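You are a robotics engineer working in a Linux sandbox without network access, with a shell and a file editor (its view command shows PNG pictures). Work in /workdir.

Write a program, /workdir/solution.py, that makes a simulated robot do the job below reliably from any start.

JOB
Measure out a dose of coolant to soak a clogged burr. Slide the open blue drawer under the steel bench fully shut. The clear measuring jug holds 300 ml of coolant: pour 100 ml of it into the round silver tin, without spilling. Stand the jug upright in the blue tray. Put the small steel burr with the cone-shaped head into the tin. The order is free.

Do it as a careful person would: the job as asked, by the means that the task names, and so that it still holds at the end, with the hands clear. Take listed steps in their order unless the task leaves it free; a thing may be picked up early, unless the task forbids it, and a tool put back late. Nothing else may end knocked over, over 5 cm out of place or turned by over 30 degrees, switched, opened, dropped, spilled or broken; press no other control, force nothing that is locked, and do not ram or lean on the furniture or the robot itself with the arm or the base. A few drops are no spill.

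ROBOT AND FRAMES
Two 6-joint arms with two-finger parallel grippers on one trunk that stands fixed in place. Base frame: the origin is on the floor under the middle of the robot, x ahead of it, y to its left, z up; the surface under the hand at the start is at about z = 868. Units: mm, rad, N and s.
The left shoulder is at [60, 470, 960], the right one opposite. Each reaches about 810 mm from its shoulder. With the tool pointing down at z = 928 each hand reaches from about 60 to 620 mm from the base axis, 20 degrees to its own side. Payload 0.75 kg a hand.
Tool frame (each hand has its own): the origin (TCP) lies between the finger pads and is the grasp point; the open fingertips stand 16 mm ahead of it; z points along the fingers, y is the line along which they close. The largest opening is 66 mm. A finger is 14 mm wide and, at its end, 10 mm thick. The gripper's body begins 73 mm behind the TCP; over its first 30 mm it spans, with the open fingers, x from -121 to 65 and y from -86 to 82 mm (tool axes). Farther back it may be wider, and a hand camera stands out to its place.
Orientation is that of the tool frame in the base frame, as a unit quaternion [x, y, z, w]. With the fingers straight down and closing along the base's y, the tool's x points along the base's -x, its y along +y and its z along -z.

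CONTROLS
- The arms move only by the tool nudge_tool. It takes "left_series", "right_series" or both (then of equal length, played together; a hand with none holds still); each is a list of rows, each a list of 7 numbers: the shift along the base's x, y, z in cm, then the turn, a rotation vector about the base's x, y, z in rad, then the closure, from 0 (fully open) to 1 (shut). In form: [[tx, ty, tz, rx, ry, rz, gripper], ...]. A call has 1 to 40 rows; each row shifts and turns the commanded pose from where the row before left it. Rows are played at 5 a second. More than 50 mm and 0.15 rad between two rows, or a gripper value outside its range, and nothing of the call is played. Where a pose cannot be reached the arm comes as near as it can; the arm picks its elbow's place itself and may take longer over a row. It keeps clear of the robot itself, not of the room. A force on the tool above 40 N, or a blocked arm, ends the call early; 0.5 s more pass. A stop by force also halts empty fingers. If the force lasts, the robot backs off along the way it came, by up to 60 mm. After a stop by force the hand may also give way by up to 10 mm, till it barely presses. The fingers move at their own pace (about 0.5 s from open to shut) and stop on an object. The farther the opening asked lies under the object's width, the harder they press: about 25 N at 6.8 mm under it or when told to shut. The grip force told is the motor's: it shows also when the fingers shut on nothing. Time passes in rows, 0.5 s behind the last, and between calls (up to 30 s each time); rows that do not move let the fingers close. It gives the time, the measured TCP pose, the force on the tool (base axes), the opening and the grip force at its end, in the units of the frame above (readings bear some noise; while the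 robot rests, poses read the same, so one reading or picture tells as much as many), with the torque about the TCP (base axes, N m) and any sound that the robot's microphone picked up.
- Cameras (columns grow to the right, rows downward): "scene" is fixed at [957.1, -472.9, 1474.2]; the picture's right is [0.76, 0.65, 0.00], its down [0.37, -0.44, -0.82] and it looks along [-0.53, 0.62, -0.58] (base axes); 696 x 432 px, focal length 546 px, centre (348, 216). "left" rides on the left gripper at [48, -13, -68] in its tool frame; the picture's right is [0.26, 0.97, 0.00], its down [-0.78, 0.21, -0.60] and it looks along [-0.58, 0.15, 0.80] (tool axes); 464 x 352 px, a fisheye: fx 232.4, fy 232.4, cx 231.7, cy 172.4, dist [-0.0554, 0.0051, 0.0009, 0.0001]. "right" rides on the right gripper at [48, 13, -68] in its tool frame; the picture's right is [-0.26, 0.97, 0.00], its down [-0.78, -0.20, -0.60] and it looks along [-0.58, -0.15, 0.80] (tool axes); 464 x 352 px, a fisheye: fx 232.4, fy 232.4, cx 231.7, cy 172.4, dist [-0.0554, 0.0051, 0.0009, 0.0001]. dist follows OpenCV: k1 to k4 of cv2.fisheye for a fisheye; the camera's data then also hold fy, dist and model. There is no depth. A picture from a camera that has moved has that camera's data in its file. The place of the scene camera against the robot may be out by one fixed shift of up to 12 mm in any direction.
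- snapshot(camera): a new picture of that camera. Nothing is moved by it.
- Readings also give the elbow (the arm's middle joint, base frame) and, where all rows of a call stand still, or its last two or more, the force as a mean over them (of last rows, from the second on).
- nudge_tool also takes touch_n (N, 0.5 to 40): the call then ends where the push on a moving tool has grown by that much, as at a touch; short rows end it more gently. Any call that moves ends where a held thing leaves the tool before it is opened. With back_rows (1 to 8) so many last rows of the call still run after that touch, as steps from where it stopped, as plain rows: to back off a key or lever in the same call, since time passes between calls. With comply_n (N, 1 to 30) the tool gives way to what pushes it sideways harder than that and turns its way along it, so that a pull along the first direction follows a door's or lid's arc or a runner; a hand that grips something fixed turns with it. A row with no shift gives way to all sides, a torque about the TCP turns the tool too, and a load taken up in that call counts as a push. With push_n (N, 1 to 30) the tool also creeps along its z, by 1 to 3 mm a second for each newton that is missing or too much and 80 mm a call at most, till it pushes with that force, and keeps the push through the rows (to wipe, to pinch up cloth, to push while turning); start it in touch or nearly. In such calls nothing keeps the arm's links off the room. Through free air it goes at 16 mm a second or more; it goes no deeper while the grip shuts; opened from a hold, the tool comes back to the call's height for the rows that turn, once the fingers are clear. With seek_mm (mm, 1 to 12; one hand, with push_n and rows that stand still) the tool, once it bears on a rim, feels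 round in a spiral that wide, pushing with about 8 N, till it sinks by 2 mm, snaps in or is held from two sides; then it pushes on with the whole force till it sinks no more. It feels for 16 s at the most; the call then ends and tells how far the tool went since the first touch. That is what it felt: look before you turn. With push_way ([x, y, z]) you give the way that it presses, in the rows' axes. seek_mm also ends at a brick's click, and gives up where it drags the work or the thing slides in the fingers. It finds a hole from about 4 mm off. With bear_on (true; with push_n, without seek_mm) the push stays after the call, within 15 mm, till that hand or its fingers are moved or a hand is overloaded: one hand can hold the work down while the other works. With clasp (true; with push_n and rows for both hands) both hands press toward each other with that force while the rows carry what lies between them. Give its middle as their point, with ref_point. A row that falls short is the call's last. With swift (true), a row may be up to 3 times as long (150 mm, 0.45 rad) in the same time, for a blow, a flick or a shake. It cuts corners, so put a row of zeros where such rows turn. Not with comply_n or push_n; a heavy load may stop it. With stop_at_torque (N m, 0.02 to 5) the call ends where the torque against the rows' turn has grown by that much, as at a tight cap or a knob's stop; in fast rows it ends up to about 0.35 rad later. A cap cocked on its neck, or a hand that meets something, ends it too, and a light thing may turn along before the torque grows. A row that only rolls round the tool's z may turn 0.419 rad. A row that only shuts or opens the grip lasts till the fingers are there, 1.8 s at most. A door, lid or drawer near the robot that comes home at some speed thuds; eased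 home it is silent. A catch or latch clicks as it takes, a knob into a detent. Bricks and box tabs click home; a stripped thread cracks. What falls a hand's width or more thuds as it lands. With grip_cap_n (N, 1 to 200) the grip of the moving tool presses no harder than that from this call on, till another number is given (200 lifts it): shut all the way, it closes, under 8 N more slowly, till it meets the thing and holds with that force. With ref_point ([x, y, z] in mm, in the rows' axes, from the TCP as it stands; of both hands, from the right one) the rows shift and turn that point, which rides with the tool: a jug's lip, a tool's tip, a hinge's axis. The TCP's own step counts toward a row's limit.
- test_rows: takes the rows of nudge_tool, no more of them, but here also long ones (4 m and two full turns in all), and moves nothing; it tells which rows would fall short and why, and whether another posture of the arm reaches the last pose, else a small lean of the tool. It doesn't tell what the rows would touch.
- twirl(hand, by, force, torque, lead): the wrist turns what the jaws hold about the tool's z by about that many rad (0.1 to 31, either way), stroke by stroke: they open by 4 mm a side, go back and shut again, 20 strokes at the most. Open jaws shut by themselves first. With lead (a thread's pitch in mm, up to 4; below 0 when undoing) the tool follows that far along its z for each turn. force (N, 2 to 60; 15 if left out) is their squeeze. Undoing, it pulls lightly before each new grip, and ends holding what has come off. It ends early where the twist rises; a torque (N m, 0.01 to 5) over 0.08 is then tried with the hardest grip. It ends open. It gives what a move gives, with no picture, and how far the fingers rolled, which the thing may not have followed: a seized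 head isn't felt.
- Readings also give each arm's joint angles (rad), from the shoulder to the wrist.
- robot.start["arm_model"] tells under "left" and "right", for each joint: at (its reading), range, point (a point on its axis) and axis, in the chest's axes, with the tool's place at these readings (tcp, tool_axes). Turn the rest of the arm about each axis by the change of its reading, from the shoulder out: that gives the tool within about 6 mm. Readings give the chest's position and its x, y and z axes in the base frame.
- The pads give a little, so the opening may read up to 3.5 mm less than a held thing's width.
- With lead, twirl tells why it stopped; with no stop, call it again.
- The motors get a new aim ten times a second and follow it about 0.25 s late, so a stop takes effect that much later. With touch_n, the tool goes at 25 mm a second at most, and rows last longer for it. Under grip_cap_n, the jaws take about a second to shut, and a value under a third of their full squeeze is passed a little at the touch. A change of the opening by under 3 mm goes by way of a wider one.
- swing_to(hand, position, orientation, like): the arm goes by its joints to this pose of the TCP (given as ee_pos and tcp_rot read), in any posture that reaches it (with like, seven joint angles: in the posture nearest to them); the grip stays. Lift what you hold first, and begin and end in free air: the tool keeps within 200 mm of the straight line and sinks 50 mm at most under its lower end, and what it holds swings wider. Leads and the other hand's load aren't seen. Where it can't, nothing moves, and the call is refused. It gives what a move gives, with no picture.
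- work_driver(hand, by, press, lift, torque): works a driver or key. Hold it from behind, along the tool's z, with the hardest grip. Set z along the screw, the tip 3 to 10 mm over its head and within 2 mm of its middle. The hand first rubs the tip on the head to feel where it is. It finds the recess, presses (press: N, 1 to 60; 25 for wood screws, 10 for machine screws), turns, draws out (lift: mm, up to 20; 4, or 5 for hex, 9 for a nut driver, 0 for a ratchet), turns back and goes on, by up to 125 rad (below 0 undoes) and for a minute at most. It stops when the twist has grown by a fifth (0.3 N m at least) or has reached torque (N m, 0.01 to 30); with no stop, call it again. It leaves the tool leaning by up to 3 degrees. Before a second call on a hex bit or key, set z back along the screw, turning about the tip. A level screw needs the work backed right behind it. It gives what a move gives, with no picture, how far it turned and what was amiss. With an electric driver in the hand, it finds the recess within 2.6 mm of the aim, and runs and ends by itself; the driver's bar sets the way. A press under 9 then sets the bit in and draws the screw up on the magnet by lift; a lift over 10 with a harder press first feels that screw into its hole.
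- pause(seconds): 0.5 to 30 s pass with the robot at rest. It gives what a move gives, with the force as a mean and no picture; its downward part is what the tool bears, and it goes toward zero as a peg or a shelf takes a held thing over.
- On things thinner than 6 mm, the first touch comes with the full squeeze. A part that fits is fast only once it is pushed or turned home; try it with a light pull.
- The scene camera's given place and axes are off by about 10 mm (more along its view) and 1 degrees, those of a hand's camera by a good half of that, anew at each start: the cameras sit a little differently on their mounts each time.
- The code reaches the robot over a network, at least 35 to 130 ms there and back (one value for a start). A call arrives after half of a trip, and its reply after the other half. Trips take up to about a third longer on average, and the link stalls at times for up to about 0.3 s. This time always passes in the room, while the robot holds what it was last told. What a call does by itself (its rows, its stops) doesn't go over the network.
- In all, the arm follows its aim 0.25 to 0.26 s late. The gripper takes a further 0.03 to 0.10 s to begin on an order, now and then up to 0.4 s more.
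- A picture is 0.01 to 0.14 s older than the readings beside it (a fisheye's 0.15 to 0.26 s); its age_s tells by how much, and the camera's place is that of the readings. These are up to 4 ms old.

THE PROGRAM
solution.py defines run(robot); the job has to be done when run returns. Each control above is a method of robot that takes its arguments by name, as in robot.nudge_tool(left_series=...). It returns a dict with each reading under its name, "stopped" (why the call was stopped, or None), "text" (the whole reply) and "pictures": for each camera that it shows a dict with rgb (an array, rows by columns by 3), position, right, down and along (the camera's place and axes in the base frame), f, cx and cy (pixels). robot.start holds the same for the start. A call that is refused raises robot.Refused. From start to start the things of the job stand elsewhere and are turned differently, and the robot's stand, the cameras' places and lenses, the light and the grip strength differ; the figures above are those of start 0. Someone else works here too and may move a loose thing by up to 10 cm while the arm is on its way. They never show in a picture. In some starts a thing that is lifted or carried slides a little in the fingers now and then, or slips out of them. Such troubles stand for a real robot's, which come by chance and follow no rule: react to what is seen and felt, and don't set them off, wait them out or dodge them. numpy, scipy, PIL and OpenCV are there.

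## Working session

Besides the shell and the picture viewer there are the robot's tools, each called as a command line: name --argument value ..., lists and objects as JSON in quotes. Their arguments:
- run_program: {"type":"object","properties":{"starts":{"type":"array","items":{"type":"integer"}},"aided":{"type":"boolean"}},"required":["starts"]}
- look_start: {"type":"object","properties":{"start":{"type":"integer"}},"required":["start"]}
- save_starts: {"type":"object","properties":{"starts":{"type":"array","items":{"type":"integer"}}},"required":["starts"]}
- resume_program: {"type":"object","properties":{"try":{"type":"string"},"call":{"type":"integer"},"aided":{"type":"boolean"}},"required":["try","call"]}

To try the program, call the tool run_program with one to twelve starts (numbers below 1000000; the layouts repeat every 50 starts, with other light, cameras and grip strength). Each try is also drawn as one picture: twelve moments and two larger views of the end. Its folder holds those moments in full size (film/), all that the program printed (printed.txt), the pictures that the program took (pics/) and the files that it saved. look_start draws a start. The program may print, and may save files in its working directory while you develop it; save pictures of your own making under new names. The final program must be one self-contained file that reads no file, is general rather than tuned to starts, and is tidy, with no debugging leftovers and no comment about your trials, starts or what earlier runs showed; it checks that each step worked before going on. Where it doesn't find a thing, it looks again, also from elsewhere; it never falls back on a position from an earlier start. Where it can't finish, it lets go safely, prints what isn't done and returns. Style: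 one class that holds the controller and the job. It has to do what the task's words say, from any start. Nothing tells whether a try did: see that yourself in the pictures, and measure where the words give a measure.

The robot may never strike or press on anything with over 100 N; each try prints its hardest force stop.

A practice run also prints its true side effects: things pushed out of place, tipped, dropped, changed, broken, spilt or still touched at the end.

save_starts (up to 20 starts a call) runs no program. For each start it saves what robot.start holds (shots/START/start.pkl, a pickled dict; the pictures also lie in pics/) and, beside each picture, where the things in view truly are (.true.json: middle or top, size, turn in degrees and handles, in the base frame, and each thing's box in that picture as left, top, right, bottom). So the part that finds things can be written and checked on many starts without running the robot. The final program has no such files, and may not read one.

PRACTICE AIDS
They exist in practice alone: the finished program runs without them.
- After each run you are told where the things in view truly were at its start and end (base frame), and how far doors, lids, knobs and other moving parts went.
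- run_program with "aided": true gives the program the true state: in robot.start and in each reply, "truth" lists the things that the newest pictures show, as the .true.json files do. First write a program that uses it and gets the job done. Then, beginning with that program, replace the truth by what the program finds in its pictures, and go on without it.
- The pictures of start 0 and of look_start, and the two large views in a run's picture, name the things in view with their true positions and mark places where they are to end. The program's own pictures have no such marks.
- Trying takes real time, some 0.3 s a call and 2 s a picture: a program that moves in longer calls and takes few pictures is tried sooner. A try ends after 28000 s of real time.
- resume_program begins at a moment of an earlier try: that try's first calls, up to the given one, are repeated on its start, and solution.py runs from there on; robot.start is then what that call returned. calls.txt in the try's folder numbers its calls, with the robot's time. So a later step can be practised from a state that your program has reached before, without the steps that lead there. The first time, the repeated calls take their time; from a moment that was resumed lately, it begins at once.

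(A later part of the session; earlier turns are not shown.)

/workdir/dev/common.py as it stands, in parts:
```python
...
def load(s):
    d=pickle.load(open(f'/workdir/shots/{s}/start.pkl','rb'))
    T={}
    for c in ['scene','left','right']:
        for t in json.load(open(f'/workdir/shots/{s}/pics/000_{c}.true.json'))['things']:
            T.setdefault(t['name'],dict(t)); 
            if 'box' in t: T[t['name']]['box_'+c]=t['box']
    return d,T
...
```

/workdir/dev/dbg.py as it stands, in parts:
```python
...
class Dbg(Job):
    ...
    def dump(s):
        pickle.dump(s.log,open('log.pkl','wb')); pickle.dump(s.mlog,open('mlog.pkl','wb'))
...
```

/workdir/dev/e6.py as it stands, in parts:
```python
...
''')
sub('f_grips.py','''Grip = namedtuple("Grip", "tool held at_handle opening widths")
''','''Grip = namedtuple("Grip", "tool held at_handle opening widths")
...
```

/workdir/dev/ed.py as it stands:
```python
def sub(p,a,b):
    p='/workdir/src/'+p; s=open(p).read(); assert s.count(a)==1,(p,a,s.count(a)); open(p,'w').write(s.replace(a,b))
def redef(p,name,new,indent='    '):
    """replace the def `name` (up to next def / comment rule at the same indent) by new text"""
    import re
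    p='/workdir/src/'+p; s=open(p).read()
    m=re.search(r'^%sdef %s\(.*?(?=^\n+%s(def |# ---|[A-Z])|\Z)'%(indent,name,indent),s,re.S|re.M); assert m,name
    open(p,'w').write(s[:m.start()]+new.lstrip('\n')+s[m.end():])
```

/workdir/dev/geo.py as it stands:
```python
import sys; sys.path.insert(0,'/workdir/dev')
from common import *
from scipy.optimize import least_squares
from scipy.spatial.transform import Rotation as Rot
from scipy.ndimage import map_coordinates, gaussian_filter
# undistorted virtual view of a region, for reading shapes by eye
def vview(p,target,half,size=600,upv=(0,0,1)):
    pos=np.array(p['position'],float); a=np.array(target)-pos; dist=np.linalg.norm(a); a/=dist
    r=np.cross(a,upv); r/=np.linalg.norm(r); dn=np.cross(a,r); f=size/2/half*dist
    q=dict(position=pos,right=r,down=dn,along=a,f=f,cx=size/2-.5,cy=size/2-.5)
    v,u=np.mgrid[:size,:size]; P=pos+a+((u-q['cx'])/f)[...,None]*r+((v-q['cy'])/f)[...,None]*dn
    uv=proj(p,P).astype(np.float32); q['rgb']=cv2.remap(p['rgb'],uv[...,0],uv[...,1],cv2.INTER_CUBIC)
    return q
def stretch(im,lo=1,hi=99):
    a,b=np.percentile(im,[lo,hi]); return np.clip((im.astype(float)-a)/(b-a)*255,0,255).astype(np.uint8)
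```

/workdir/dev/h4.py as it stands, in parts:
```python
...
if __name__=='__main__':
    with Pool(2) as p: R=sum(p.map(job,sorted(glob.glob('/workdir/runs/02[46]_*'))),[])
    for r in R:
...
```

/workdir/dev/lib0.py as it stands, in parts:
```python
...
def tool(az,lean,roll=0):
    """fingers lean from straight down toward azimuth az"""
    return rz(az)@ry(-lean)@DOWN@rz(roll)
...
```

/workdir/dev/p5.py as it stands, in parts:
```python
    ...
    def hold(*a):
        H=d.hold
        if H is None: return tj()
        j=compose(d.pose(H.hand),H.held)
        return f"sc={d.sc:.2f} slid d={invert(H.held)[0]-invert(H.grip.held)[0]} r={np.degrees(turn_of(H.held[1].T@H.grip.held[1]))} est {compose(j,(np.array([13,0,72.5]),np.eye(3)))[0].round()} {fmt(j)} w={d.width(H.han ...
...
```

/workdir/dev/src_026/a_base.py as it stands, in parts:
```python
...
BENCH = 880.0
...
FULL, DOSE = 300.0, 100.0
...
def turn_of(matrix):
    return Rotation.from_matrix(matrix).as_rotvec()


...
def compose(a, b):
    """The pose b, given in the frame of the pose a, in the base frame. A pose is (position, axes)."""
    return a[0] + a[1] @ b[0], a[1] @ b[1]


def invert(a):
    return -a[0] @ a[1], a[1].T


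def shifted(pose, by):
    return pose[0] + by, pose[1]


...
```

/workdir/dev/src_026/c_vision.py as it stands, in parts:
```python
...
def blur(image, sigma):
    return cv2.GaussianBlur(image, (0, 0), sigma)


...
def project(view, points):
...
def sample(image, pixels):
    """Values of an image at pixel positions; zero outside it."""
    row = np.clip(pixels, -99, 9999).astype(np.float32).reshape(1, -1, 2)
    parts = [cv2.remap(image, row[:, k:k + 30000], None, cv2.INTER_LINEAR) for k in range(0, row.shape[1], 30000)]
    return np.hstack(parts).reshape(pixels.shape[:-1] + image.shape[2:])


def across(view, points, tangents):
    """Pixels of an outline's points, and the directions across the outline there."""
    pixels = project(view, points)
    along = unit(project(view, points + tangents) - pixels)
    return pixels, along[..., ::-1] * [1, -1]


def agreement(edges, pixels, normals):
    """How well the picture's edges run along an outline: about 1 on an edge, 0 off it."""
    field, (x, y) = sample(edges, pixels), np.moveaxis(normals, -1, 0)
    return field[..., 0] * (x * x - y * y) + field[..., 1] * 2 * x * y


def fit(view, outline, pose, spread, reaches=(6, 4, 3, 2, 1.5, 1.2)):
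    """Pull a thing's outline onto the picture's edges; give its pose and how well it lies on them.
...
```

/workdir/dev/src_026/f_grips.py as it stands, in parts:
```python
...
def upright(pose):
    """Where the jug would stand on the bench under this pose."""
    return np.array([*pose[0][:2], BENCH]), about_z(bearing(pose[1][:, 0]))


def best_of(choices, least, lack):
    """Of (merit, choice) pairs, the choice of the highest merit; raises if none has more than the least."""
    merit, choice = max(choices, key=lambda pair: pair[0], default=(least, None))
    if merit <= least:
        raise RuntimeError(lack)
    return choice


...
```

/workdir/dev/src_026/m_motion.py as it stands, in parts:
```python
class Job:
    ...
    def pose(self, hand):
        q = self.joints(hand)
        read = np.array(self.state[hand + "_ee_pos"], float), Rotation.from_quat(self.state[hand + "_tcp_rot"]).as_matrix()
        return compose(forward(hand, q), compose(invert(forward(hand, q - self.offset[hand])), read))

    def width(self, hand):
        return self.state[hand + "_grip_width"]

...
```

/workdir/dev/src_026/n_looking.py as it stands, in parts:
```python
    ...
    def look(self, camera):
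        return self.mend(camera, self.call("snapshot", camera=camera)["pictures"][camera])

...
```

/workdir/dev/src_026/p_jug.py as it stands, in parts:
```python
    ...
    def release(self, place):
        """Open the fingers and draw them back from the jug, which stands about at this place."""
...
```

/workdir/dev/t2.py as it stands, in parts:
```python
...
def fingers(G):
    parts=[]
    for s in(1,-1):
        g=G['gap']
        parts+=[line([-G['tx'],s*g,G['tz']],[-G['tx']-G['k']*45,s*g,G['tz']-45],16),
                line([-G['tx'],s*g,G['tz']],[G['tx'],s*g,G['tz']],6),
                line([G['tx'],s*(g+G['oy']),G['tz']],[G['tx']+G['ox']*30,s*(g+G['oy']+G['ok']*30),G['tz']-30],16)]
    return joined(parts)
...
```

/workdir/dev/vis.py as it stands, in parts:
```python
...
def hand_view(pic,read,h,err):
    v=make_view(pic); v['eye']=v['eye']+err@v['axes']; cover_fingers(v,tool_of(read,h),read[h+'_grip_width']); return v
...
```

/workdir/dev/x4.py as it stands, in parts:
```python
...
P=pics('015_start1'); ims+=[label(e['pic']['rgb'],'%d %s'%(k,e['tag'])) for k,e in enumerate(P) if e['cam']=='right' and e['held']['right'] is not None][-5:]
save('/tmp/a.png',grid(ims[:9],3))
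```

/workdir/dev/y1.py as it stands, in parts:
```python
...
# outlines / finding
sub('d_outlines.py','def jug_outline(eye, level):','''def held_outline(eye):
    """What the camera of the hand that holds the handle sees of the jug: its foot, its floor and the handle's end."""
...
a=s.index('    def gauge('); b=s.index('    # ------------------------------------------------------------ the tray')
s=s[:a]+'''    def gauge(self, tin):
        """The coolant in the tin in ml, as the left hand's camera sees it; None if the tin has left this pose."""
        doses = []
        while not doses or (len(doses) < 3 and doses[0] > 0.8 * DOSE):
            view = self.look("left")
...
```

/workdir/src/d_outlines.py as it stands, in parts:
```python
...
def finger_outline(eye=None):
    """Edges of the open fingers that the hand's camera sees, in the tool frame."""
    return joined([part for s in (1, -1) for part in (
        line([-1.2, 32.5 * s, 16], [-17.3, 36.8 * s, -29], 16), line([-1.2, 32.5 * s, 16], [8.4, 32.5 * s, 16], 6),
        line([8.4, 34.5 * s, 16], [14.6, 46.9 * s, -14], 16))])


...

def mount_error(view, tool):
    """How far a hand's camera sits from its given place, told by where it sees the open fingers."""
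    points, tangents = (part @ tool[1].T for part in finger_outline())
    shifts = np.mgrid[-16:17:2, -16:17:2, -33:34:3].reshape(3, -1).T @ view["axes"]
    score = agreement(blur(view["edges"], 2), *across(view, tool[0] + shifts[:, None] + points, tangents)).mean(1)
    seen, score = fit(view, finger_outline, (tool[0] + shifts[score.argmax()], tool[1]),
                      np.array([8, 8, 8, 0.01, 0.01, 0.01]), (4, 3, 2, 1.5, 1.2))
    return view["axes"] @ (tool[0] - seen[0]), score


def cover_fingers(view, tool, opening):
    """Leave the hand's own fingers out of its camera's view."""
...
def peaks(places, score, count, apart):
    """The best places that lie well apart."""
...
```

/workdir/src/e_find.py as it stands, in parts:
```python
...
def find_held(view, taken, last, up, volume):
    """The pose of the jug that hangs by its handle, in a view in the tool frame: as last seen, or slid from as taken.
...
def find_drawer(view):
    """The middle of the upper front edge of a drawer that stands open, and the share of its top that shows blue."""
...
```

```bash
cd /workdir; cat src/p_jug.py; cat dev/dbg.py dev/p5.py
```

```text
    # ------------------------------------------------------------ planning for the jug

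    def weight(self):
        return JUG_WEIGHT - self.poured / 100

    def hold_at(self, hand, grip, q):
        """The hold that a hand has on the standing jug at these joint angles: one to lift it, or else to slide it."""
        hold, tool = Hold(hand, grip, grip.held, self.weight()), forward(hand, q)
        if grip is HANDLE and q[2] > STRETCHED and burden(hold, q) < BURDEN:
            return hold
        return Hold(hand, grip, compose(invert(tool), upright(compose(tool, grip.held))), 0)

    def access(self, hand, grip, tool):
        """How freely a hand gets to this pose at the standing jug and away again; not above zero if it cannot."""
        path = [inverse(hand, tool)]
        path = path if path[0] is None else way_in(hand, grip, tool)
        least = min(*map(leeway, path), 0.3)
        if least <= 0:
            return least
        return min(least, *(self.room(arm_balls(hand, q, grip.opening), ("jug",)) / 80 for q in (*path[:2], path[-1])))

    def ease(self, hand, tool):
        """As access to the handle, but the shoulder has to lift the jug too; from about 0.1 on the arm carries it freely."""
        access, hold = self.access(hand, HANDLE, tool), Hold(hand, HANDLE, HANDLE.held, self.weight())
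        return access if access <= 0 else min(access, 0.08 + (BURDEN - burden(hold, inverse(hand, tool))) / 5)

    def room_on_bench(self, place):
        return min(self.room(placed(JUG_BALLS, place), ("jug", "bench")), place[0][0] - self.where["bench"][0][0] - 52)

    def room_in_tray(self, place):
        if "tray" not in self.where:
            return -1.0
        balls = placed(JUG_BALLS[JUG_BALLS[:, 2] < 50], compose(invert(self.where["tray"]), place))
        return ([195, 120] - np.abs(balls[:, :2]) - balls[:, 3:]).min()

    def rated(self, taker, places):
        """Those of these places that are free, the best first for a hand to take the jug by its handle there."""
        rated = []
        for place in places:
            room, toward = self.room_on_bench(place), SHOULDER[taker] - place[0]
            if room > 25:
                ease = self.ease(taker, compose(place, HANDLE.tool))
                merit = ease if ease > 0.12 else -0.3 - max(np.linalg.norm(toward) - 560, 0) / 300
                askew = abs(wrap(bearing(place[1][:, 0]) - bearing(toward)))
                deep = max(place[0][0] - self.where["bench"][0][0] - STRIP, 0)
                rated.append((merit + np.interp(room, [25, 45, 70], [0, 0.2, 0.28]) - askew / 10 - deep / 200, place))
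        return sorted(rated, key=lambda pair: -pair[0])

    def bench_places(self, taker):
        spots = (np.array([x, y, BENCH]) for x in self.where["bench"][0][0] + np.arange(80, STRIP + 20, 30) for y in range(-260, 221, 30))
        return self.rated(taker, ((spot, about_z(yaw)) for spot in spots for yaw in TURNS[::6]
                                  if np.linalg.norm(SHOULDER[taker] - spot) < 700))

    def swung_places(self, hold, start, taker):
        """The rated places to which a stretched arm can slide the jug, by its waist and wrist alone."""
        tools = (swung(hold.hand, forward(hold.hand, start), 0, rad(waist), rad(yaw))
                 for waist, yaw in product(range(-33, 34, 3), range(-170, 171, 10)))
        return self.rated(taker, (compose(tool, hold.held) for tool in tools if leeway(inverse(hold.hand, tool)) > 0))

    def courses(self, hold, start, goal):
        """Swings of the held jug that keep it over the bench: the tool's poses, the room and the jug's place at each."""
        for out, waist in product((0, -35, 35, -70) if start[2] > STRETCHED else (0,), (0, 0.05, -0.05, 0.11, -0.11)):
            poses = swing(hold.hand, forward(hold.hand, start), goal, [out, waist, 0])
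            jugs = [compose(pose, hold.held) for pose in poses]
            places = np.array([jug[0] for jug in jugs]) - self.where["bench"][0]
            if places[:, 0].min() > min(places[0, 0] - 5, places[-1, 0] - 5, 50):
                yield poses, np.array([self.room(np.vstack([placed(GRIPPER, pose), placed(JUG_BALLS, jug)]), ("jug", "bench"))
                                       for pose, jug in zip(poses, jugs)]), places

    def ways_to_carry(self, hold, start, place):
        """Ways from these joint angles to a place, in legs and with their merits: low beside the things, high over them."""
        for poses, rooms, places in self.courses(hold, start, shifted(compose(place, invert(hold.held)), LIFT * UP)):
            tight = rooms < np.clip(min(rooms[0], rooms[-1]) - 3, 5, 20)
            legs, cost = [], len(poses) / 10 + np.clip(40 - rooms, 0, 30).sum() / 30 + max(places[:, 0].max() - STRIP - 100, 0) / 5
            for high, steps in groupby(range(len(poses) - 1), lambda k: tight[k] or tight[k + 1]):
                steps = list(steps)
                path = [inverse(hold.hand, shifted(pose, high * (OVER - LIFT) * UP)) for pose in poses[steps[0]:steps[-1] + 2]]
                legs += [path[:1], *(path[k:k + 2] for k in range(1, len(path), 2))] if high else [path[:1], path[1:]]
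                cost += high * len(steps) / 2
            path = [start, *(q for leg in legs for q in leg)]
            if all(q is not None for q in path) and np.abs(np.diff(path, axis=0)).max() < 1.2:
                strain = max(max(burden(hold, q) - BURDEN, 4 * (STRETCHED - q[2])) for q in path[1:])
                if strain < 0.4:
                    yield -(cost + 20 * max(strain + 0.4, 0)) / 100, legs

    def ways_to_slide(self, hold, start, place):
        """Ways to slide the jug to a place, with their merits; among the things farther back it keeps to its own lane."""
        for poses, rooms, places in self.courses(hold, start, compose(place, invert(hold.held))):
            depth, aside = places[:, 0], np.abs(places[:, 1] - places[0, 1])
            astray = np.minimum(depth - STRIP - 15, aside - 30 - 0.6 * (depth[0] - depth)).max()
            path = trace(hold.hand, poses, start) if astray < 0 and rooms.min() > min(rooms[0] - 3, 15) else None
            if path is not None and min(q[2] for q in path) > min(start[2], STRETCHED) - 0.02:
                yield -(len(poses) + np.clip(40 - rooms, 0, 30).sum() / 5) / 300, path

    def best_stand(self, hold, start, places, tries):
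        """The merit and the place of the best of some rated places that the jug, held so, can be brought to."""
        def handy(place):
            tool = compose(place, invert(hold.held))
            return self.ease(hold.hand, tool) if hold.weight else self.access(hold.hand, hold.grip, tool)

        eases = ((merit, handy(place), place) for merit, place in places)
        stands = islice(((merit + ease, place) for merit, ease, place in eases if ease > (0.1 if hold.weight else 0)), 10 * tries)
        now, ways = compose(forward(hold.hand, start), hold.held)[0], self.ways_to_carry if hold.weight else self.ways_to_slide
        stands = sorted(stands, key=lambda pair: np.linalg.norm(pair[1][0] - now) / 2000 - pair[0])
        brought = ((merit + max((way[0] for way in ways(hold, start, place)), default=-99), place) for merit, place in stands)
        return max(islice((pair for pair in brought if pair[0] > -9), tries), key=lambda pair: pair[0], default=(-99, None))

    def best_grip(self, taker):
        """The hand and the grip to take the jug with: the taker's at the handle, or one that brings it there."""
        def misses(tool):
            return sum(np.linalg.norm(wrist - wrist_of(tool)) < 45 for wrist in self.missed)

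        tool = compose(self.where["jug"], HANDLE.tool)
        if self.ease(taker, tool) > 0.1 and misses(tool) < 2:
            return taker, HANDLE
        grips, places, best = [], self.bench_places(taker), (-9, None)
        for hand, grip in product(HANDS, GRIPS):
            tool = compose(self.where["jug"], grip.tool)
            access, q = self.access(hand, grip, tool), inverse(hand, tool)
            if access > 0.005:
                slack = np.interp(np.degrees(q[2]), [26, 40, 54, 64], [-0.7, -0.3, 0, 0.1])
                grips.append((grip.firmness + slack + min(access, 0.1) - 0.15 * misses(tool), self.hold_at(hand, grip, q), q))
        for merit, hold, q in sorted(grips, key=lambda entry: -entry[0]):
            if merit + 0.35 > best[0]:
                stand, _ = self.best_stand(hold, q, places if q[2] > STRETCHED else self.swung_places(hold, q, taker), 2)
                best = max(best, (merit + stand / 2, (hold.hand, hold.grip)), key=lambda pair: pair[0])
        return best_of([best], -9, "the jug is out of reach")

    # ------------------------------------------------------------ handling the jug

    def see_hold(self):
        """Learn how the jug now hangs in the fingers and tell whether it has slid; raise if it is lost or nearly so."""
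        hand, grip, last = self.hold[:3]
        if not grip.widths[0] < self.width(hand) < grip.widths[1]:
            self.release(upright(compose(self.pose(hand), last)))
            raise RuntimeError("the fingers have not got the jug")
        if not self.hold.weight:
            return False
        for _ in range(2):
            view, (position, axes) = self.look(hand), self.pose(hand)
            view.update(eye=(view["eye"] - position) @ axes, axes=view["axes"] @ axes)
            seen, score = find_held(view, grip.held, last)
            if score > 0.33:
                break
        else:
            jug = compose((position, axes), last)
            seen = compose(invert((position, axes)), (upright(jug)[0], jug[1]))
        feet = project(view, np.array([pose[0] + 49 * pose[1][:, 0] for pose in (seen, last)]))
        slid = np.linalg.norm(feet[0] - feet[1]) > 1.5
        self.hold = self.hold._replace(held=seen if slid else last)
        if score <= 0.33 or invert(seen)[0][2] > grip.tool[0][2] + 20 or np.linalg.norm(turn_of(seen[1].T @ grip.held[1])) > 0.3:
            raise RuntimeError("the jug has slid far in the fingers")
        return slid

    def last_look(self, hand):
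        """The jug's pose as a hand sees it from close by; None if it is not where it was."""
        jug, level = self.where["jug"], level_of(FULL - self.poured)
        seen, score = fit(self.look(hand), lambda eye: jug_outline(eye, level), jug,
                          np.array([10, 10, 4, 0.03, 0.03, 0.08]), (10, 6, 4, 3, 2, 1.5))
        return seen if score > 0.3 and np.linalg.norm(seen[0] - jug[0]) < 20 else None

    def take_jug(self, hand, grip):
        """Shut the fingers on the jug, unless it has been moved meanwhile."""
        tool = compose(self.where["jug"], grip.tool)
        self.missed.append(wrist_of(tool))
        self.travel(hand, way_in(hand, grip, tool)[0])
        self.settle(hand)
        seen = self.last_look(hand)
        path = [None] if seen is None else way_in(hand, grip, (compose(seen, grip.tool)[0], tool[1]))
        if min(map(leeway, path)) < 0:
            self.forget("jug")
            return
        self.set_grip(hand, grip.opening)
        for q in path[1 if grip.nod else 2:]:
            self.reach(hand, q, 30 if q is path[-1] else 60)
            self.settle(hand, 2.5, 2)
        self.set_grip(hand, 0)
        self.hold = self.hold_at(hand, grip, self.aim[hand])
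        self.see_hold()
        self.missed.pop()

    def release(self, place):
        """Open the fingers and draw them back from the jug, which stands about at this place."""
        hand, grip = self.hold[:2]
        self.hold, self.where["jug"] = None, upright(place)
        self.forget("jug")
        self.ease_off(hand)
        self.set_grip(hand, grip.opening)
        for q in way_in(hand, grip, forward(hand, self.aim[hand]))[-2:0:-1]:
            if q is not None:
                self.reach(hand, q, 50)
        self.set_grip(hand, 66)

    def carry(self, place):
        """Carry the jug to hang upright over a place, and see after each leg of the way that it is still held well."""
        hand = self.hold.hand
        for _ in range(8):
            for leg in best_of(self.ways_to_carry(self.hold, self.aim[hand], place), -9, "there is no free way for the jug"):
                heavy = max(burden(self.hold, q) for q in (self.aim[hand], *leg)) > BURDEN - 0.6
                stopped = self.follow(hand, leg, 35 if heavy or len(leg) == 1 else 60, learn=False)
                if self.see_hold() or stopped:
                    break
            else:
                return
        raise RuntimeError("the jug could not be carried")

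    def put_jug(self, place):
        """Lower the jug onto the place under it, and let go once that bears it."""
        hand, tool = self.hold.hand, compose(place, invert(self.hold.held))
        height = min(14, self.pose(hand)[0][2] - tool[0][2])
        self.move(hand, shifted(tool, height * UP), 30, learn=False)
        self.feel(hand, -UP, 100, 6, 20)
        self.release(place)

    def stand_down(self):
        """Stand the jug at the nearest free place."""
        hand, tool = self.hold.hand, forward(self.hold.hand, self.aim[self.hold.hand])
        below = upright(compose(tool, self.hold.held))
        if not self.hold.weight:
            return self.release(below)
        shifts = (far * heading(way) for far in range(0, 200, 20) for way in TURNS[::15])
        shift = next((shift for shift in shifts if leeway(inverse(hand, shifted(tool, shift))) > 0.06
                      and max(room(shifted(below, shift)) for room in (self.room_on_bench, self.room_in_tray)) > 12), 0 * UP)
        self.move(hand, shifted(tool, shift), 40, learn=False)
        return self.put_jug(shifted(below, shift))

    def stand_for(self, taker):
        """Stand the jug on the bench where this hand can lift it by the handle, or nearer to that."""
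        hold, hand = self.hold, self.hold.hand
        self.park(OTHER[hand])
        start = self.aim[hand]
        places = self.bench_places(taker) if hold.weight or start[2] > STRETCHED else self.swung_places(hold, start, taker)
        place = best_of([self.best_stand(hold, start, places, 8)], -9, "there is no free place for the jug")
        if hold.weight:
            self.carry(place)
            self.put_jug(place)
        else:
            self.follow(hand, best_of(self.ways_to_slide(hold, start, place), -9, "there is no free way for the jug"), 40, learn=False)
            self.stand_down()

    def fetch(self, taker):
        """Get the jug into this hand, by its handle, shifting it on the bench first as often as that takes."""
        for _ in range(8):
            self.park(OTHER[taker])
            self.locate(taker, ("jug", "tin"))
            hand, grip = self.best_grip(taker)
            self.park(OTHER[hand])
            self.take_jug(hand, grip)
            if self.holds_jug(taker) and self.hold.weight:
                return
            if self.hold:
                self.stand_for(taker)
        raise RuntimeError("could not get hold of the jug")

    # ------------------------------------------------------------ pouring

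    def tipped(self, way, roll, tilt):
        """The right arm's joints for a tilt of the jug over the tin."""
        return inverse("right", compose(pouring(self.where["tin"][0], way, roll, tilt), invert(self.hold.held)))

    def ways_to_pour(self):
        tin = self.where["tin"][0]
        for aside, roll in product(rad(np.arange(40, 111, 5)), rad(np.arange(0, 25, 4))):
            way = bearing(tin - SHOULDER["right"]) + aside
            path = [self.tipped(way, roll, tilt) for tilt in (0, 20, 40, 50, 60, 70)]
            least = min(map(leeway, path))
            if least > 0.04:
                room = min(self.room(self.balls("right", q), ("jug", "bench")) for q in path)
                footing = self.room_on_bench(upright(pouring(tin, way, roll, 0)))
                if room > 8:
                    yield (6 * min(least, 0.11) + min(room, 25) / 100 + min(footing, 15) / 200
                           - 2 * roll ** 2 - abs(aside - rad(70)) / 8), (way, roll)

    def tip(self, way, roll, start, end, speed):
        path = [self.tipped(way, roll, tilt) for tilt in np.linspace(start, end, int(abs(end - start) / 4) + 3)[1:]]
        if min(map(leeway, path)) < 0 or self.follow("right", path, speed, learn=False):
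            raise RuntimeError("the arm could not tilt the jug")

    def gauge(self, tin):
        """The coolant in the tin in ml, as the left hand's camera sees it; None if the tin has left this pose."""
        doses = []
        while not doses or (len(doses) < 3 and doses[0] > 0.8 * DOSE):
            view = self.look("left")
            seen, score = fit(view, tin_outline, tin, np.array([3, 3, 3, 0.01, 0.01, 1e-3]), (3, 2, 1.5, 1.2))
            if score < 0.4:
                return None
            doses.append(dose_in(view, seen))
        return np.median(doses)

    def instalments(self, way, roll, tin):
        """Tilt a little farther each time, reading the tin in between, when the jug is tilted back and the coolant at rest."""
        rest, peak = 44, self.peak + 4 * roll
        try:
            self.tip(way, roll, 0, rest, 60)
            self.settle("right", 3, 2)
            self.see_hold()
            while self.poured < DOSE - 3.5 and peak < 72 and self.gauge(tin) is not None:
                self.tip(way, roll, rest, peak - 4, 40)
                self.tip(way, roll, peak - 4, peak, 20)
                self.call("pause", seconds=2.5)
                rest, self.peak = peak - 6, max(self.peak, peak - 4 * roll - 3.5)
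                self.tip(way, roll, peak, rest, 30)
                self.call("pause", seconds=1.5)
                dose = self.gauge(tin)
                if dose is None:
                    break
                flowing, self.poured = dose > self.poured + 3, dose
                peak += -1.5 if self.see_hold() else np.clip((DOSE - dose - 5 * flowing) / 27, 0 if flowing else 0.25, 2.2)
        finally:
            if self.hold:
                self.hold = self.hold._replace(weight=self.weight())
                self.tip(way, roll, rest - 4, 0, 60)

    def pour_dose(self):
        self.fetch("right")
        for _ in range(5):
            tin = self.where["tin"][0]
            way, roll = best_of(self.ways_to_pour(), -1, "the jug cannot be brought over the tin")
            self.park("left")
            self.carry(upright(pouring(tin, way, roll, 0)))
            view = self.view_of("left", tin + 60 * UP, 25, 38, 280, self.tipped(way, roll, 70))
            if not self.spot("left", view, "tin"):
                self.locate("left", ("tin",))
                continue
            seen = self.search(view, "tin", 30)
            dose = None if seen is None else self.gauge(seen)
            if dose is None or np.linalg.norm(self.where["tin"][0] - tin) > 15:
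                continue
            self.poured = dose
            if self.poured < DOSE - 3.5:
                self.instalments(way, roll, seen)
            if self.poured >= DOSE - 3.5:
                return
        raise RuntimeError(f"the tin holds only about {self.poured:.0f} ml")

    # ------------------------------------------------------------ the tray

    def tray_places(self):
        """Places well inside the tray, the best first for the hand that holds the jug."""
        places = []
        for x, y, yaw in product(range(-120, 121, 20), range(-40, 41, 20), TURNS[::5]):
            place = compose(self.where["tray"], (np.array([x, y, TRAY_FLOOR]), about_z(yaw)))
            room = self.room_in_tray(place)
            if room > 15:
                places.append((min(room, 60) / 150 - np.hypot(x, y) / 2000, place))
        return sorted(places, key=lambda pair: -pair[0])

    def jug_in_tray(self):
        self.park("right")
        self.locate("left", ("jug",))
        self.locate_tray()
        x, y, _ = compose(invert(self.where["tray"]), self.where["jug"])[0]
        return abs(x) < 155 and abs(y) < 80

    def carry_to_tray(self):
        """Carry the jug over the tray, and on after it if it has been moved; give the place for the jug."""
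        for _ in range(3):
            place = best_of([self.best_stand(self.hold, self.aim["left"], self.tray_places(), 12)], -9, "the tray is out of reach")
            self.carry(place)
            tray = self.tray_from_scene()
            if tray is None or np.linalg.norm(tray[0] - self.where["tray"][0]) < 30:
                return place
            self.where["tray"] = tray
        raise RuntimeError("the tray does not stay in its place")

    def stow_jug(self):
        if self.hold:
            self.stand_for("left")
        for _ in range(3):
            if self.jug_in_tray():
                return
            self.fetch("left")
            self.put_jug(self.carry_to_tray())
        raise RuntimeError("the jug does not stand in the tray")


# ======================= development only =======================
import pickle, time, traceback
np.set_printoptions(precision=1,suppress=True,linewidth=200)
class Dbg(Job):
    def __init__(s,robot):
        s.log=[]; s.T={}; s.mlog=[]; s.tag=''
        for t in robot.start.get('truth') or []: s.T[t['name']]=t
        super().__init__(robot); s.ncall=0
    def call(s,control,**a):
        r=super().call(control,**a); s.ncall=getattr(s,'ncall',0)+1
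        for t in r.get('truth') or []: s.T[t['name']]=t
        if r.get('stopped'): print('STOPPED',s.ncall,control,r['stopped'])
        snd=[l for l in r.get('text','').split('\n') if 'sound' in l or 'heard' in l or 'short' in l]
        if snd: print('TEXT',s.ncall,snd)
        if control=='snapshot':
            s.log.append(dict(pic=r['pictures'][a['camera']],cam=a['camera'],tag=s.tag,n=s.ncall,T=dict(s.T),mount=dict(s.mount),way={h:w.copy() for h,w in s.way.items()},hold=s.hold and (s.hold.hand,s.hold.held,s.hold.grip.held),where=dict(s.where),read={k:v for k,v in s.state.items() if k.startswith(('left_','right_','time'))}))
        return r
    def follow(s,hand,path,*a,**k):
        b=s.bias[hand].copy(); q0=s.joints(hand); r=super().follow(hand,path,*a,**k)
        s.mlog.append(dict(hand=hand,aim=s.aim[hand].copy(),q0=q0,q=s.joints(hand),cmd=inverse(hand,s.sent[hand]),way=s.way[hand].copy(),load=(s.hold.held,s.hold.weight) if s.holds_jug(hand) else (None,0.),bias=b,tag=s.tag,n=s.ncall))
        return r
    def dump(s):
        pickle.dump(s.log,open('log.pkl','wb')); pickle.dump(s.mlog,open('mlog.pkl','wb'))
    def snap(s,c): return s.call('snapshot',camera=c)['pictures'][c]
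    def rep(s,h,tag=''):
        p,R=s.pose(h); pc,Rc=forward(h,s.aim[h])
        print(f"{tag:8s} n={s.ncall} p={p.round()} e={(p-pc).round()} r={np.degrees(turn_of(R@Rc.T))} w={s.width(h)} q={np.degrees(s.joints(h)).round(0)}")
    def true_jug(s,show=True):
        j=s.T['measuring jug']; y=rad(j['yaw']); c=np.array(j['centre'])-13*heading(y); c[2]=880
        if show: print('     JUG',j['centre'],'yaw',j['yaw'],'tilt',j['tilt'],j['foot_top_z'][0],j['handles'][0],{k:v for k,v in j.items() if k not in('name','centre','yaw','tilt','foot_top_z','handles','size','box')})
        return c,y
def run(robot):
    d=Dbg(robot)
    try: experiment(d)
    except Exception: traceback.print_exc(file=__import__('sys').stdout)
    d.dump()
def terr(d,tag):
    try:
        J,y=d.true_jug(False); N=np.array(d.T['offcut tin']['centre'])-25*UP; r=d.T['raw tray']; w=d.where
        d.say(tag,'jug',w['jug'][0]-J,'%.0f'%np.degrees(wrap(bearing(w['jug'][1][:,0])-y)),'tin',w['tin'][0]-N,'tray',(w['tray'][0]-r['top'])[:2],'%.0f'%np.degrees(wrap(2*bearing(w['tray'][1][:,0])-2*rad(r['yaw']))/2),'off',np.degrees(d.offset['left']),np.degrees(d.offset['right']))
    except KeyError as e: d.say(tag,'off',np.degrees(d.offset['left']),np.degrees(d.offset['right']),{k:v[0].round() for k,v in d.where.items()})
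def fmt(a):
    if isinstance(a,Grip): return 'grip%s%.0f/%d'%('h' if a.at_handle else 'r',np.degrees(np.arccos(-a.tool[1][2,2])),[k for k,g in enumerate(GRIPS) if g is a][0])
    if isinstance(a,tuple) and len(a)==2 and isinstance(a[1],np.ndarray) and a[1].shape==(3,3): return '(%s yaw%.0f tilt%.1f)'%(a[0].round(),np.degrees(bearing(a[1][:,0])),np.degrees(np.arccos(np.clip(a[1][2,2],-1,1))))
    if isinstance(a,(tuple,list)): return '['+','.join(fmt(x) for x in a)+']'
    if isinstance(a,dict): return 'view'
    if isinstance(a,(float,np.floating)): return '%.2f'%a
    return str(a)
def experiment(d):
    out=open('trace.txt','w')
    def say(*a): print('%3d %5.1f'%(d.ncall,d.state['time']),*a,file=out,flush=True)
    d.say=say
    def tj():
        j=d.T.get('measuring jug'); return '' if not j else 'TRUE %s y%s t%s f%s'%(j['centre'],j['yaw'],j['tilt'],j['foot_top_z'][0])
    def hook(name,after=None,pre=False):
        f=getattr(d,name)
        def g(*a,**k):
            if pre: say('>',name,fmt(a)); d.tag=name
            try: r=f(*a,**k)
            except RuntimeError as e: say('!',name,e,after(*a) if after else ''); raise
            say('<',name,fmt(a) if not pre else '','->',fmt(r),after(*a) if after else ''); return r
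        setattr(d,name,g)
    def st(h,*a):
        p,R=d.pose(h); pc,Rc=forward(h,d.aim[h]); return f"p={p.round()} e={(p-pc).round()} r={np.degrees(turn_of(R@Rc.T))} w={d.width(h)} F={d.state[h+'_force']}"
    def hold(*a):
        H=d.hold
        if H is None: return tj()
        j=compose(d.pose(H.hand),H.held)
        return f"sc={d.sc:.2f} slid d={invert(H.held)[0]-invert(H.grip.held)[0]} r={np.degrees(turn_of(H.held[1].T@H.grip.held[1]))} est {compose(j,(np.array([13,0,72.5]),np.eye(3)))[0].round()} {fmt(j)} w={d.width(H.hand)} b={burden(H,d.aim[H.hand]):.1f}{'' if H.weight else '~'} q3={np.degrees(d.aim[H.hand][2]):.0f} F={d.state[H.hand+'_force']} "+tj()
    d.sc=0; fh=find_held
    def fh2(*a):
        r=fh(*a); d.sc=r[1]; return r
    globals()['find_held']=fh2
    for n in ('shut_drawer','put_burr','pour_dose','stow_jug','let_go','take_burr','drop_burr','push_drawer','instalments','stand_for','stand_down','carry','recover'): hook(n,pre=True)
    hook('survey',lambda:terr(d,'survey'),True); hook('locate',lambda *a:terr(d,'locate')); hook('locate_tray',lambda *a:terr(d,'tray'))
    hook('take_jug',hold,True); hook('put_jug',hold,True); hook('see_hold',hold); hook('release',lambda *a:tj())
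    hook('move',st); hook('reach',lambda h,*a:st(h)+' q3=%.0f'%np.degrees(d.aim[h][2])); hook('set_grip',st); hook('gauge',hold)
    for n in ('see_drawer','burr_in','burr_lies_in_tin','best_grip','spot','jug_in_tray','last_look','tray_from_scene','tip'): hook(n)
    fo=d.follow
    def follow(h,path,*a,**k):
        if not(d.holds_jug(h) and not d.hold.weight) or len(path)<3: return fo(h,path,*a,**k)
        r=fo(h,path,*a,**k); d.call('snapshot',camera='scene'); say('SLID',len(path),r and r[:25],st(h),hold()); return r
    d.follow=follow
    t0=time.time(); job(d)
    tr=open('trace.txt').read().split('\n'); print(len(tr),'trace lines; calls',d.ncall,'pics',len(d.log),'real %.0f s'%(time.time()-t0))
def job(d): d.work()
```

```bash
cd /workdir/dev; cat > e_tmp.py <<'EOF'
from ed import *
redef('p_jug.py','see_hold','''
    def see_hold(self):
        """Learn how the jug now hangs in the fingers and tell whether it has slid; raise if it is lost or nearly so."""
        hand, grip, last = self.hold[:3]
        if not grip.widths[0] < self.width(hand) < grip.widths[1]:
            self.release(upright(compose(self.pose(hand), last)))
            raise RuntimeError("the fingers have not got the jug")
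        if not self.hold.weight:
            return False
        for _ in range(2):
            view, (position, axes) = self.look(hand), self.pose(hand)
            view.update(eye=(view["eye"] - position) @ axes, axes=view["axes"] @ axes)
            seen, score = find_held(view, grip.held, last, axes[2], FULL - self.poured)
            if score > 0.33:
                break
        if score <= 0.33 or invert(seen)[0][2] > grip.tool[0][2] + 20:
            self.hold = self.hold._replace(held=sunk((position, axes), seen if score > 0.33 else last))
            raise RuntimeError("the jug has slid far in the fingers")
        feet = project(view, np.array([pose[0] + 49 * pose[1][:, 0] for pose in (seen, last)]))
        slid = np.linalg.norm(feet[0] - feet[1]) > 1.5
        self.hold = self.hold._replace(held=seen if slid else last)
        if np.linalg.norm(turn_of(seen[1].T @ grip.held[1])) > 0.3:
            raise RuntimeError("the jug has turned far in the fingers")
        return slid
''')
sub('f_grips.py','def best_of(','''def sunk(tool, held):
    """The jug's pose in the tool frame if it has slid as far as it can: onto the bench, or to the handle's top."""
    foot, axes = compose(tool, held)
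    free = (foot[2] - 49 * np.hypot(axes[2, 0], axes[2, 1]) - BENCH) / axes[2, 2]
    return shifted(held, -min(free, 122 - invert(held)[0][2]) * held[1][:, 2])


def best_of(''')
redef('d_outlines.py','mount_error','''
def mount_error(view, tool):
    """How far a hand's camera sits from its given place, told by where it sees the open fingers."""
    points, tangents = (part @ tool[1].T for part in finger_outline())
    shifts = np.mgrid[-16:17:2, -16:17:2, -33:34:3].reshape(3, -1).T @ view["axes"]
    score = agreement(blur(view["edges"], 1.5), *across(view, tool[0] + shifts[:, None] + points, tangents)).mean(1)
    fits = [fit(view, finger_outline, shifted(tool, shift), np.array([8, 8, 8, 0.01, 0.01, 0.01]), (4, 3, 2, 1.5, 1.2))
            for shift in peaks(shifts, score, 5, 6)]
    seen, score = max(fits, key=lambda pair: pair[1] - np.linalg.norm(pair[0][0] - tool[0]) / 200)
    return view["axes"] @ (tool[0] - seen[0]), score
''','')
EOF
python e_tmp.py; cat vis.py; cat g7.py | head -30; ls ../runs | tail -30; python - <<'EOF'
import pickle,glob
L=pickle.load(open('/workdir/runs/026_start17/log.pkl','rb'))
for e in L[:40]:
    if e['tag'] in('shut_drawer','push_drawer'): print(e['n'],e['cam'],e['tag'],[k for k in e['T']], {k:v for k,v in e['T'].items() if 'drawer' in k})
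EOF
```

```text
import sys; sys.path.insert(0,'/workdir/dev')
from geo import *
import os
for f in ['a_base','b_shapes','c_vision','d_outlines','e_find','f_grips']:
    if os.path.exists(f'/workdir/src/{f}.py'): exec(open(f'/workdir/src/{f}.py').read())
np.set_printoptions(precision=1,suppress=True,linewidth=200)
def show(view,outline,pose,half=110,size=330,centre=None,col=(255,0,0),txt=''):
    P,T=outline((view['eye']-pose[0])@pose[1]); P=pose[0]+P@pose[1].T
    p=dict(view); p['position']=view['eye']; p['right'],p['down'],p['along']=view['axes']
    v=vview(p,P.mean(0) if centre is None else centre,half,size); im=np.ascontiguousarray(v['rgb'])
    draw(im,proj(v,P),1,col,True); cv2.putText(im,txt,(3,14),0,0.45,(255,255,0),1,cv2.LINE_AA); return im
def tool_of(read,h): return np.array(read[h+'_ee_pos'],float),Rotation.from_quat(read[h+'_tcp_rot']).as_matrix()
def hand_view(pic,read,h,err):
    v=make_view(pic); v['eye']=v['eye']+err@v['axes']; cover_fingers(v,tool_of(read,h),read[h+'_grip_width']); return v
_ME={}
def mount(s,h):
    fn='/workdir/dev/mounts.pkl'
    if not _ME and os.path.exists(fn): _ME.update(pickle.load(open(fn,'rb')))
    if (s,h) not in _ME:
        d,T=load(s); _ME[s,h]=mount_error(make_view(d['pictures'][h]),tool_of(d,h))[0]; pickle.dump(_ME,open(fn,'wb'))
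    return _ME[s,h]
def start_view(s,c):
    d,T=load(s)
    return (make_view(d['pictures'][c]) if c=='scene' else hand_view(d['pictures'][c],d,c,mount(s,c))),T
def true_jug(T):
    j=T['measuring jug']; y=rad(j['yaw']); c=np.array(j['centre'],float)-13*heading(y); c[2]=j['foot_top_z'][0]; return c,about_z(y)
def true_tin(T): return np.array(T['offcut tin']['centre'],float)-25*UP,np.eye(3)
def seek(v,outline,pose,span=60,step=4):
    P,Tn=(p@pose[1].T for p in outline((v['eye']-pose[0])@pose[1])); g=np.mgrid[-span:span+1:step,-span:span+1:step,0:1].reshape(3,-1).T
    sc=agreement(blur(v['edges'],1.5),*across(v,pose[0]+g[:,None]+P,Tn)).mean(1); return pose[0]+g[sc.argmax()],pose[1]
from g5 import *
for n in range(40):
    j=Fake(n); d,T=load(n); h=T['left bench drawer']['handles'][0]
    res=[]
    for dx in (-12,0,12):
        front=np.array([h[0]+34.+dx,h[1],835]); j.where['bench']=(np.array([h[0]+88.+dx,0,880.]),np.eye(3))
        ws=sorted(j.ways_to_push(front),key=lambda p:-p[0])
        if not ws: res.append('none'); continue
        m,(a,b)=ws[0]
        res.append('%.0f a%d %d>%d az%d'%(m,a[0][1]-h[1],round(D(np.arccos(-a[1][2,2]))),round(D(np.arccos(-b[1][2,2]))),round(D(bearing(a[1][:,2])))))
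    if n%6==0: print(n,h,res)
    elif any(r=='none' or int(r.split()[0])<10 for r in res): print('**',n,h,res)
024_start36
024_start37
024_start4
024_start5
024_start57
024_start6
025_start0
025_start10
025_start13
025_start19
025_start2
025_start24
025_start3
025_start36
025_start37
025_start4
025_start6
025_start9
026_start10
026_start11
026_start14
026_start17
026_start19
026_start24
026_start3
026_start36
026_start37
026_start4
026_start6
026_start9
23 left shut_drawer ['left bench drawer', 'measuring jug', 'offcut tin', 'raw tray', 'cone burr', 'blue parts tray', 'index card', 'plug gauge', 'rubber stamp', 'hex key', 'ink pad', 'right bench drawer'] {'left bench drawer': {'name': 'left bench drawer', 'centre': [391.0, 200.0, 780.0], 'handles': [[212.0, 200.0, 800.0]], 'moves': 'slides', 'axis': [-1.0, 0.0, 0.0], 'now': 60.0, 'shut_open': [0.0, 360.0]}, 'right bench drawer': {'name': 'right bench drawer', 'centre': [451.0, -660.0, 780.0], 'handles': [[272.0, -660.0, 800.0]], 'moves': 'slides', 'axis': [-1.0, 0.0, 0.0], 'now': 0.0, 'shut_open': [0.0, 360.0]}}
25 left shut_drawer ['left bench drawer', 'measuring jug', 'offcut tin', 'raw tray', 'cone burr', 'blue parts tray', 'index card', 'plug gauge', 'rubber stamp', 'hex key', 'ink pad', 'right bench drawer'] {'left bench drawer': {'name': 'left bench drawer', 'centre': [391.0, 200.0, 780.0], 'handles': [[212.0, 200.0, 800.0]], 'moves': 'slides', 'axis': [-1.0, 0.0, 0.0], 'now': 60.0, 'shut_open': [0.0, 360.0]}, 'right bench drawer': {'name': 'right bench drawer', 'centre': [451.0, -660.0, 780.0], 'handles': [[272.0, -660.0, 800.0]], 'moves': 'slides', 'axis': [-1.0, 0.0, 0.0], 'now': 0.0, 'shut_open': [0.0, 360.0]}}
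49 left push_drawer ['left bench drawer', 'measuring jug', 'offcut tin', 'raw tray', 'cone burr', 'blue parts tray', 'index card', 'plug gauge', 'rubber stamp', 'hex key', 'ink pad', 'right bench drawer', 'spanner'] {'left bench drawer': {'name': 'left bench drawer', 'centre': [358.0, 200.0, 780.0], 'handles': [[180.0, 200.0, 800.0]], 'moves': 'slides', 'axis': [-1.0, 0.0, 0.0], 'now': 92.3, 'shut_open': [0.0, 360.0]}, 'right bench drawer': {'name': 'right bench drawer', 'centre': [451.0, -660.0, 780.0], 'handles': [[272.0, -660.0, 800.0]], 'moves': 'slides', 'axis': [-1.0, 0.0, 0.0], 'now': 0.0, 'shut_open': [0.0, 360.0]}}
51 left push_drawer ['left bench drawer', 'measuring jug', 'offcut tin', 'raw tray', 'cone burr', 'blue parts tray', 'index card', 'plug gauge', 'rubber stamp', 'hex key', 'ink pad', 'right bench drawer', 'spanner'] {'left bench drawer': {'name': 'left bench drawer', 'centre': [358.0, 200.0, 780.0], 'handles': [[180.0, 200.0, 800.0]], 'moves': 'slides', 'axis': [-1.0, 0.0, 0.0], 'now': 92.3, 'shut_open': [0.0, 360.0]}, 'right bench drawer': {'name': 'right bench drawer', 'centre': [451.0, -660.0, 780.0], 'handles': [[272.0, -660.0, 800.0]], 'moves': 'slides', 'axis': [-1.0, 0.0, 0.0], 'now': 0.0, 'shut_open': [0.0, 360.0]}}
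74 left push_drawer ['left bench drawer', 'measuring jug', 'offcut tin', 'raw tray', 'cone burr', 'blue parts tray', 'index card', 'plug gauge', 'rubber stamp', 'hex key', 'ink pad', 'right bench drawer', 'spanner'] {'left bench drawer': {'name': 'left bench drawer', 'centre': [451.0, 200.0, 780.0], 'handles': [[272.0, 200.0, 800.0]], 'moves': 'slides', 'axis': [-1.0, 0.0, 0.0], 'now': -0.0, 'shut_open': [0.0, 360.0]}, 'right bench drawer': {'name': 'right bench drawer', 'centre': [451.0, -660.0, 780.0], 'handles': [[272.0, -660.0, 800.0]], 'moves': 'slides', 'axis': [-1.0, 0.0, 0.0], 'now': 0.0, 'shut_open': [0.0, 360.0]}}
```

```bash
cd /workdir/dev; cat > i1.py <<'EOF'
from vis import *
import glob
out=[]
for r in sorted(glob.glob('/workdir/runs/02[46]_*')):
    L=pickle.load(open(r+'/log.pkl','rb'))
    for e in L:
        if e['tag'] in('shut_drawer','push_drawer') and e['cam']=='left':
            out.append((r[-11:],e['n'],e['pic'],e['read'],e['mount']['left'],e['T']['left bench drawer']))
pickle.dump(out,open('/tmp/drawer.pkl','wb'))
ims=[]
for r,n,pic,read,m,t in out:
    if t['now']<20: continue
    v=hand_view(pic,read,'left',m)
    f,s=find_drawer(v)
    print(r,n,f-[t['handles'][0][0]+34,t['handles'][0][1],835],'%.2f'%s)
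    if r.endswith(('start17','start10','_start3')) and len(ims)<8:
        P=np.mgrid[500:150:-2,600:-200:-2,835:836].reshape(3,175,400).transpose(1,2,0)
        im=sample(v['rgb'],project(v,P)).copy(); cv2.putText(im,r+' %d'%n,(3,14),0,0.45,(255,255,0),1); 
        for dy in(-250,0,250): cv2.circle(im,(int((600-t['handles'][0][1]-dy)/2),int((500-t['handles'][0][0]-34)/2)),3,(255,0,0),1)
        ims.append(im)
while len(ims)%2: ims.append(ims[0]*0)
cv2.imwrite('/tmp/a.png',np.vstack([np.hstack(ims[k:k+2]) for k in range(0,len(ims),2)])[...,::-1])
EOF
python i1.py
```

```text
/024_start0 25 [ -4. -35.   0.] 0.80
/024_start0 27 [-6.  5.  0.] 0.82
024_start13 23 [ 24. 125.   0.] 0.41
024_start13 25 [ 26. 140.   0.] 0.41
024_start19 23 [  -2. -145.    0.] 0.38
024_start19 25 [  -2. -155.    0.] 0.38
/024_start2 23 [14. 45.  0.] 0.77
/024_start2 25 [12. 45.  0.] 0.85
024_start24 23 [12. 60.  0.] 0.66
024_start24 25 [12. 45.  0.] 0.76
/024_start3 25 [-2. 30.  0.] 0.82
/024_start3 27 [ 4. -5.  0.] 0.76
024_start36 25 [ 8. 60.  0.] 0.49
024_start36 27 [20. 85.  0.] 0.64
024_start37 23 [-2. 85.  0.] 0.65
024_start37 25 [-2. 85.  0.] 0.65
/024_start4 25 [ 2. 10.  0.] 0.81
/024_start4 27 [2. 5. 0.] 0.93
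/024_start5 23 [12.  5.  0.] 0.96
/024_start5 25 [18.  0.  0.] 0.99
024_start57 27 [ 4. 20.  0.] 0.88
024_start57 29 [ 4. 15.  0.] 0.97
/024_start6 23 [22.  5.  0.] 0.55
/024_start6 25 [28. 30.  0.] 0.87
026_start10 23 [ 10. -35.   0.] 0.74
026_start10 25 [  8. -15.   0.] 0.92
026_start11 23 [  0. -25.   0.] 0.94
026_start11 25 [ 10. -45.   0.] 0.82
026_start14 25 [-4. 50.  0.] 0.48
026_start14 27 [ 2. 60.  0.] 0.46
026_start17 23 [  -2. -115.    0.] 0.48
026_start17 25 [   0. -110.    0.] 0.60
026_start17 49 [ -2. -15.   0.] 0.86
026_start17 51 [  2. -30.   0.] 0.84
026_start19 23 [  -8. -110.    0.] 0.38
026_start19 25 [   0. -155.    0.] 0.40
026_start24 23 [14. 70.  0.] 0.65
026_start24 25 [12. 45.  0.] 0.74
/026_start3 25 [-2. 35.  0.] 0.83
/026_start3 27 [  6. -10.   0.] 0.75
026_start36 31 [ 12. 105.   0.] 0.49
026_start36 33 [20. 85.  0.] 0.63
026_start37 23 [-2. 85.  0.] 0.66
026_start37 25 [-4. 75.  0.] 0.66
/026_start4 23 [ 2. 20.  0.] 0.79
/026_start4 25 [ 2. 10.  0.] 0.93
/026_start6 23 [22. 20.  0.] 0.52
/026_start6 25 [32. 45.  0.] 0.84
/026_start9 23 [  0. -80.   0.] 0.71
/026_start9 25 [  4. -95.   0.] 0.63
```

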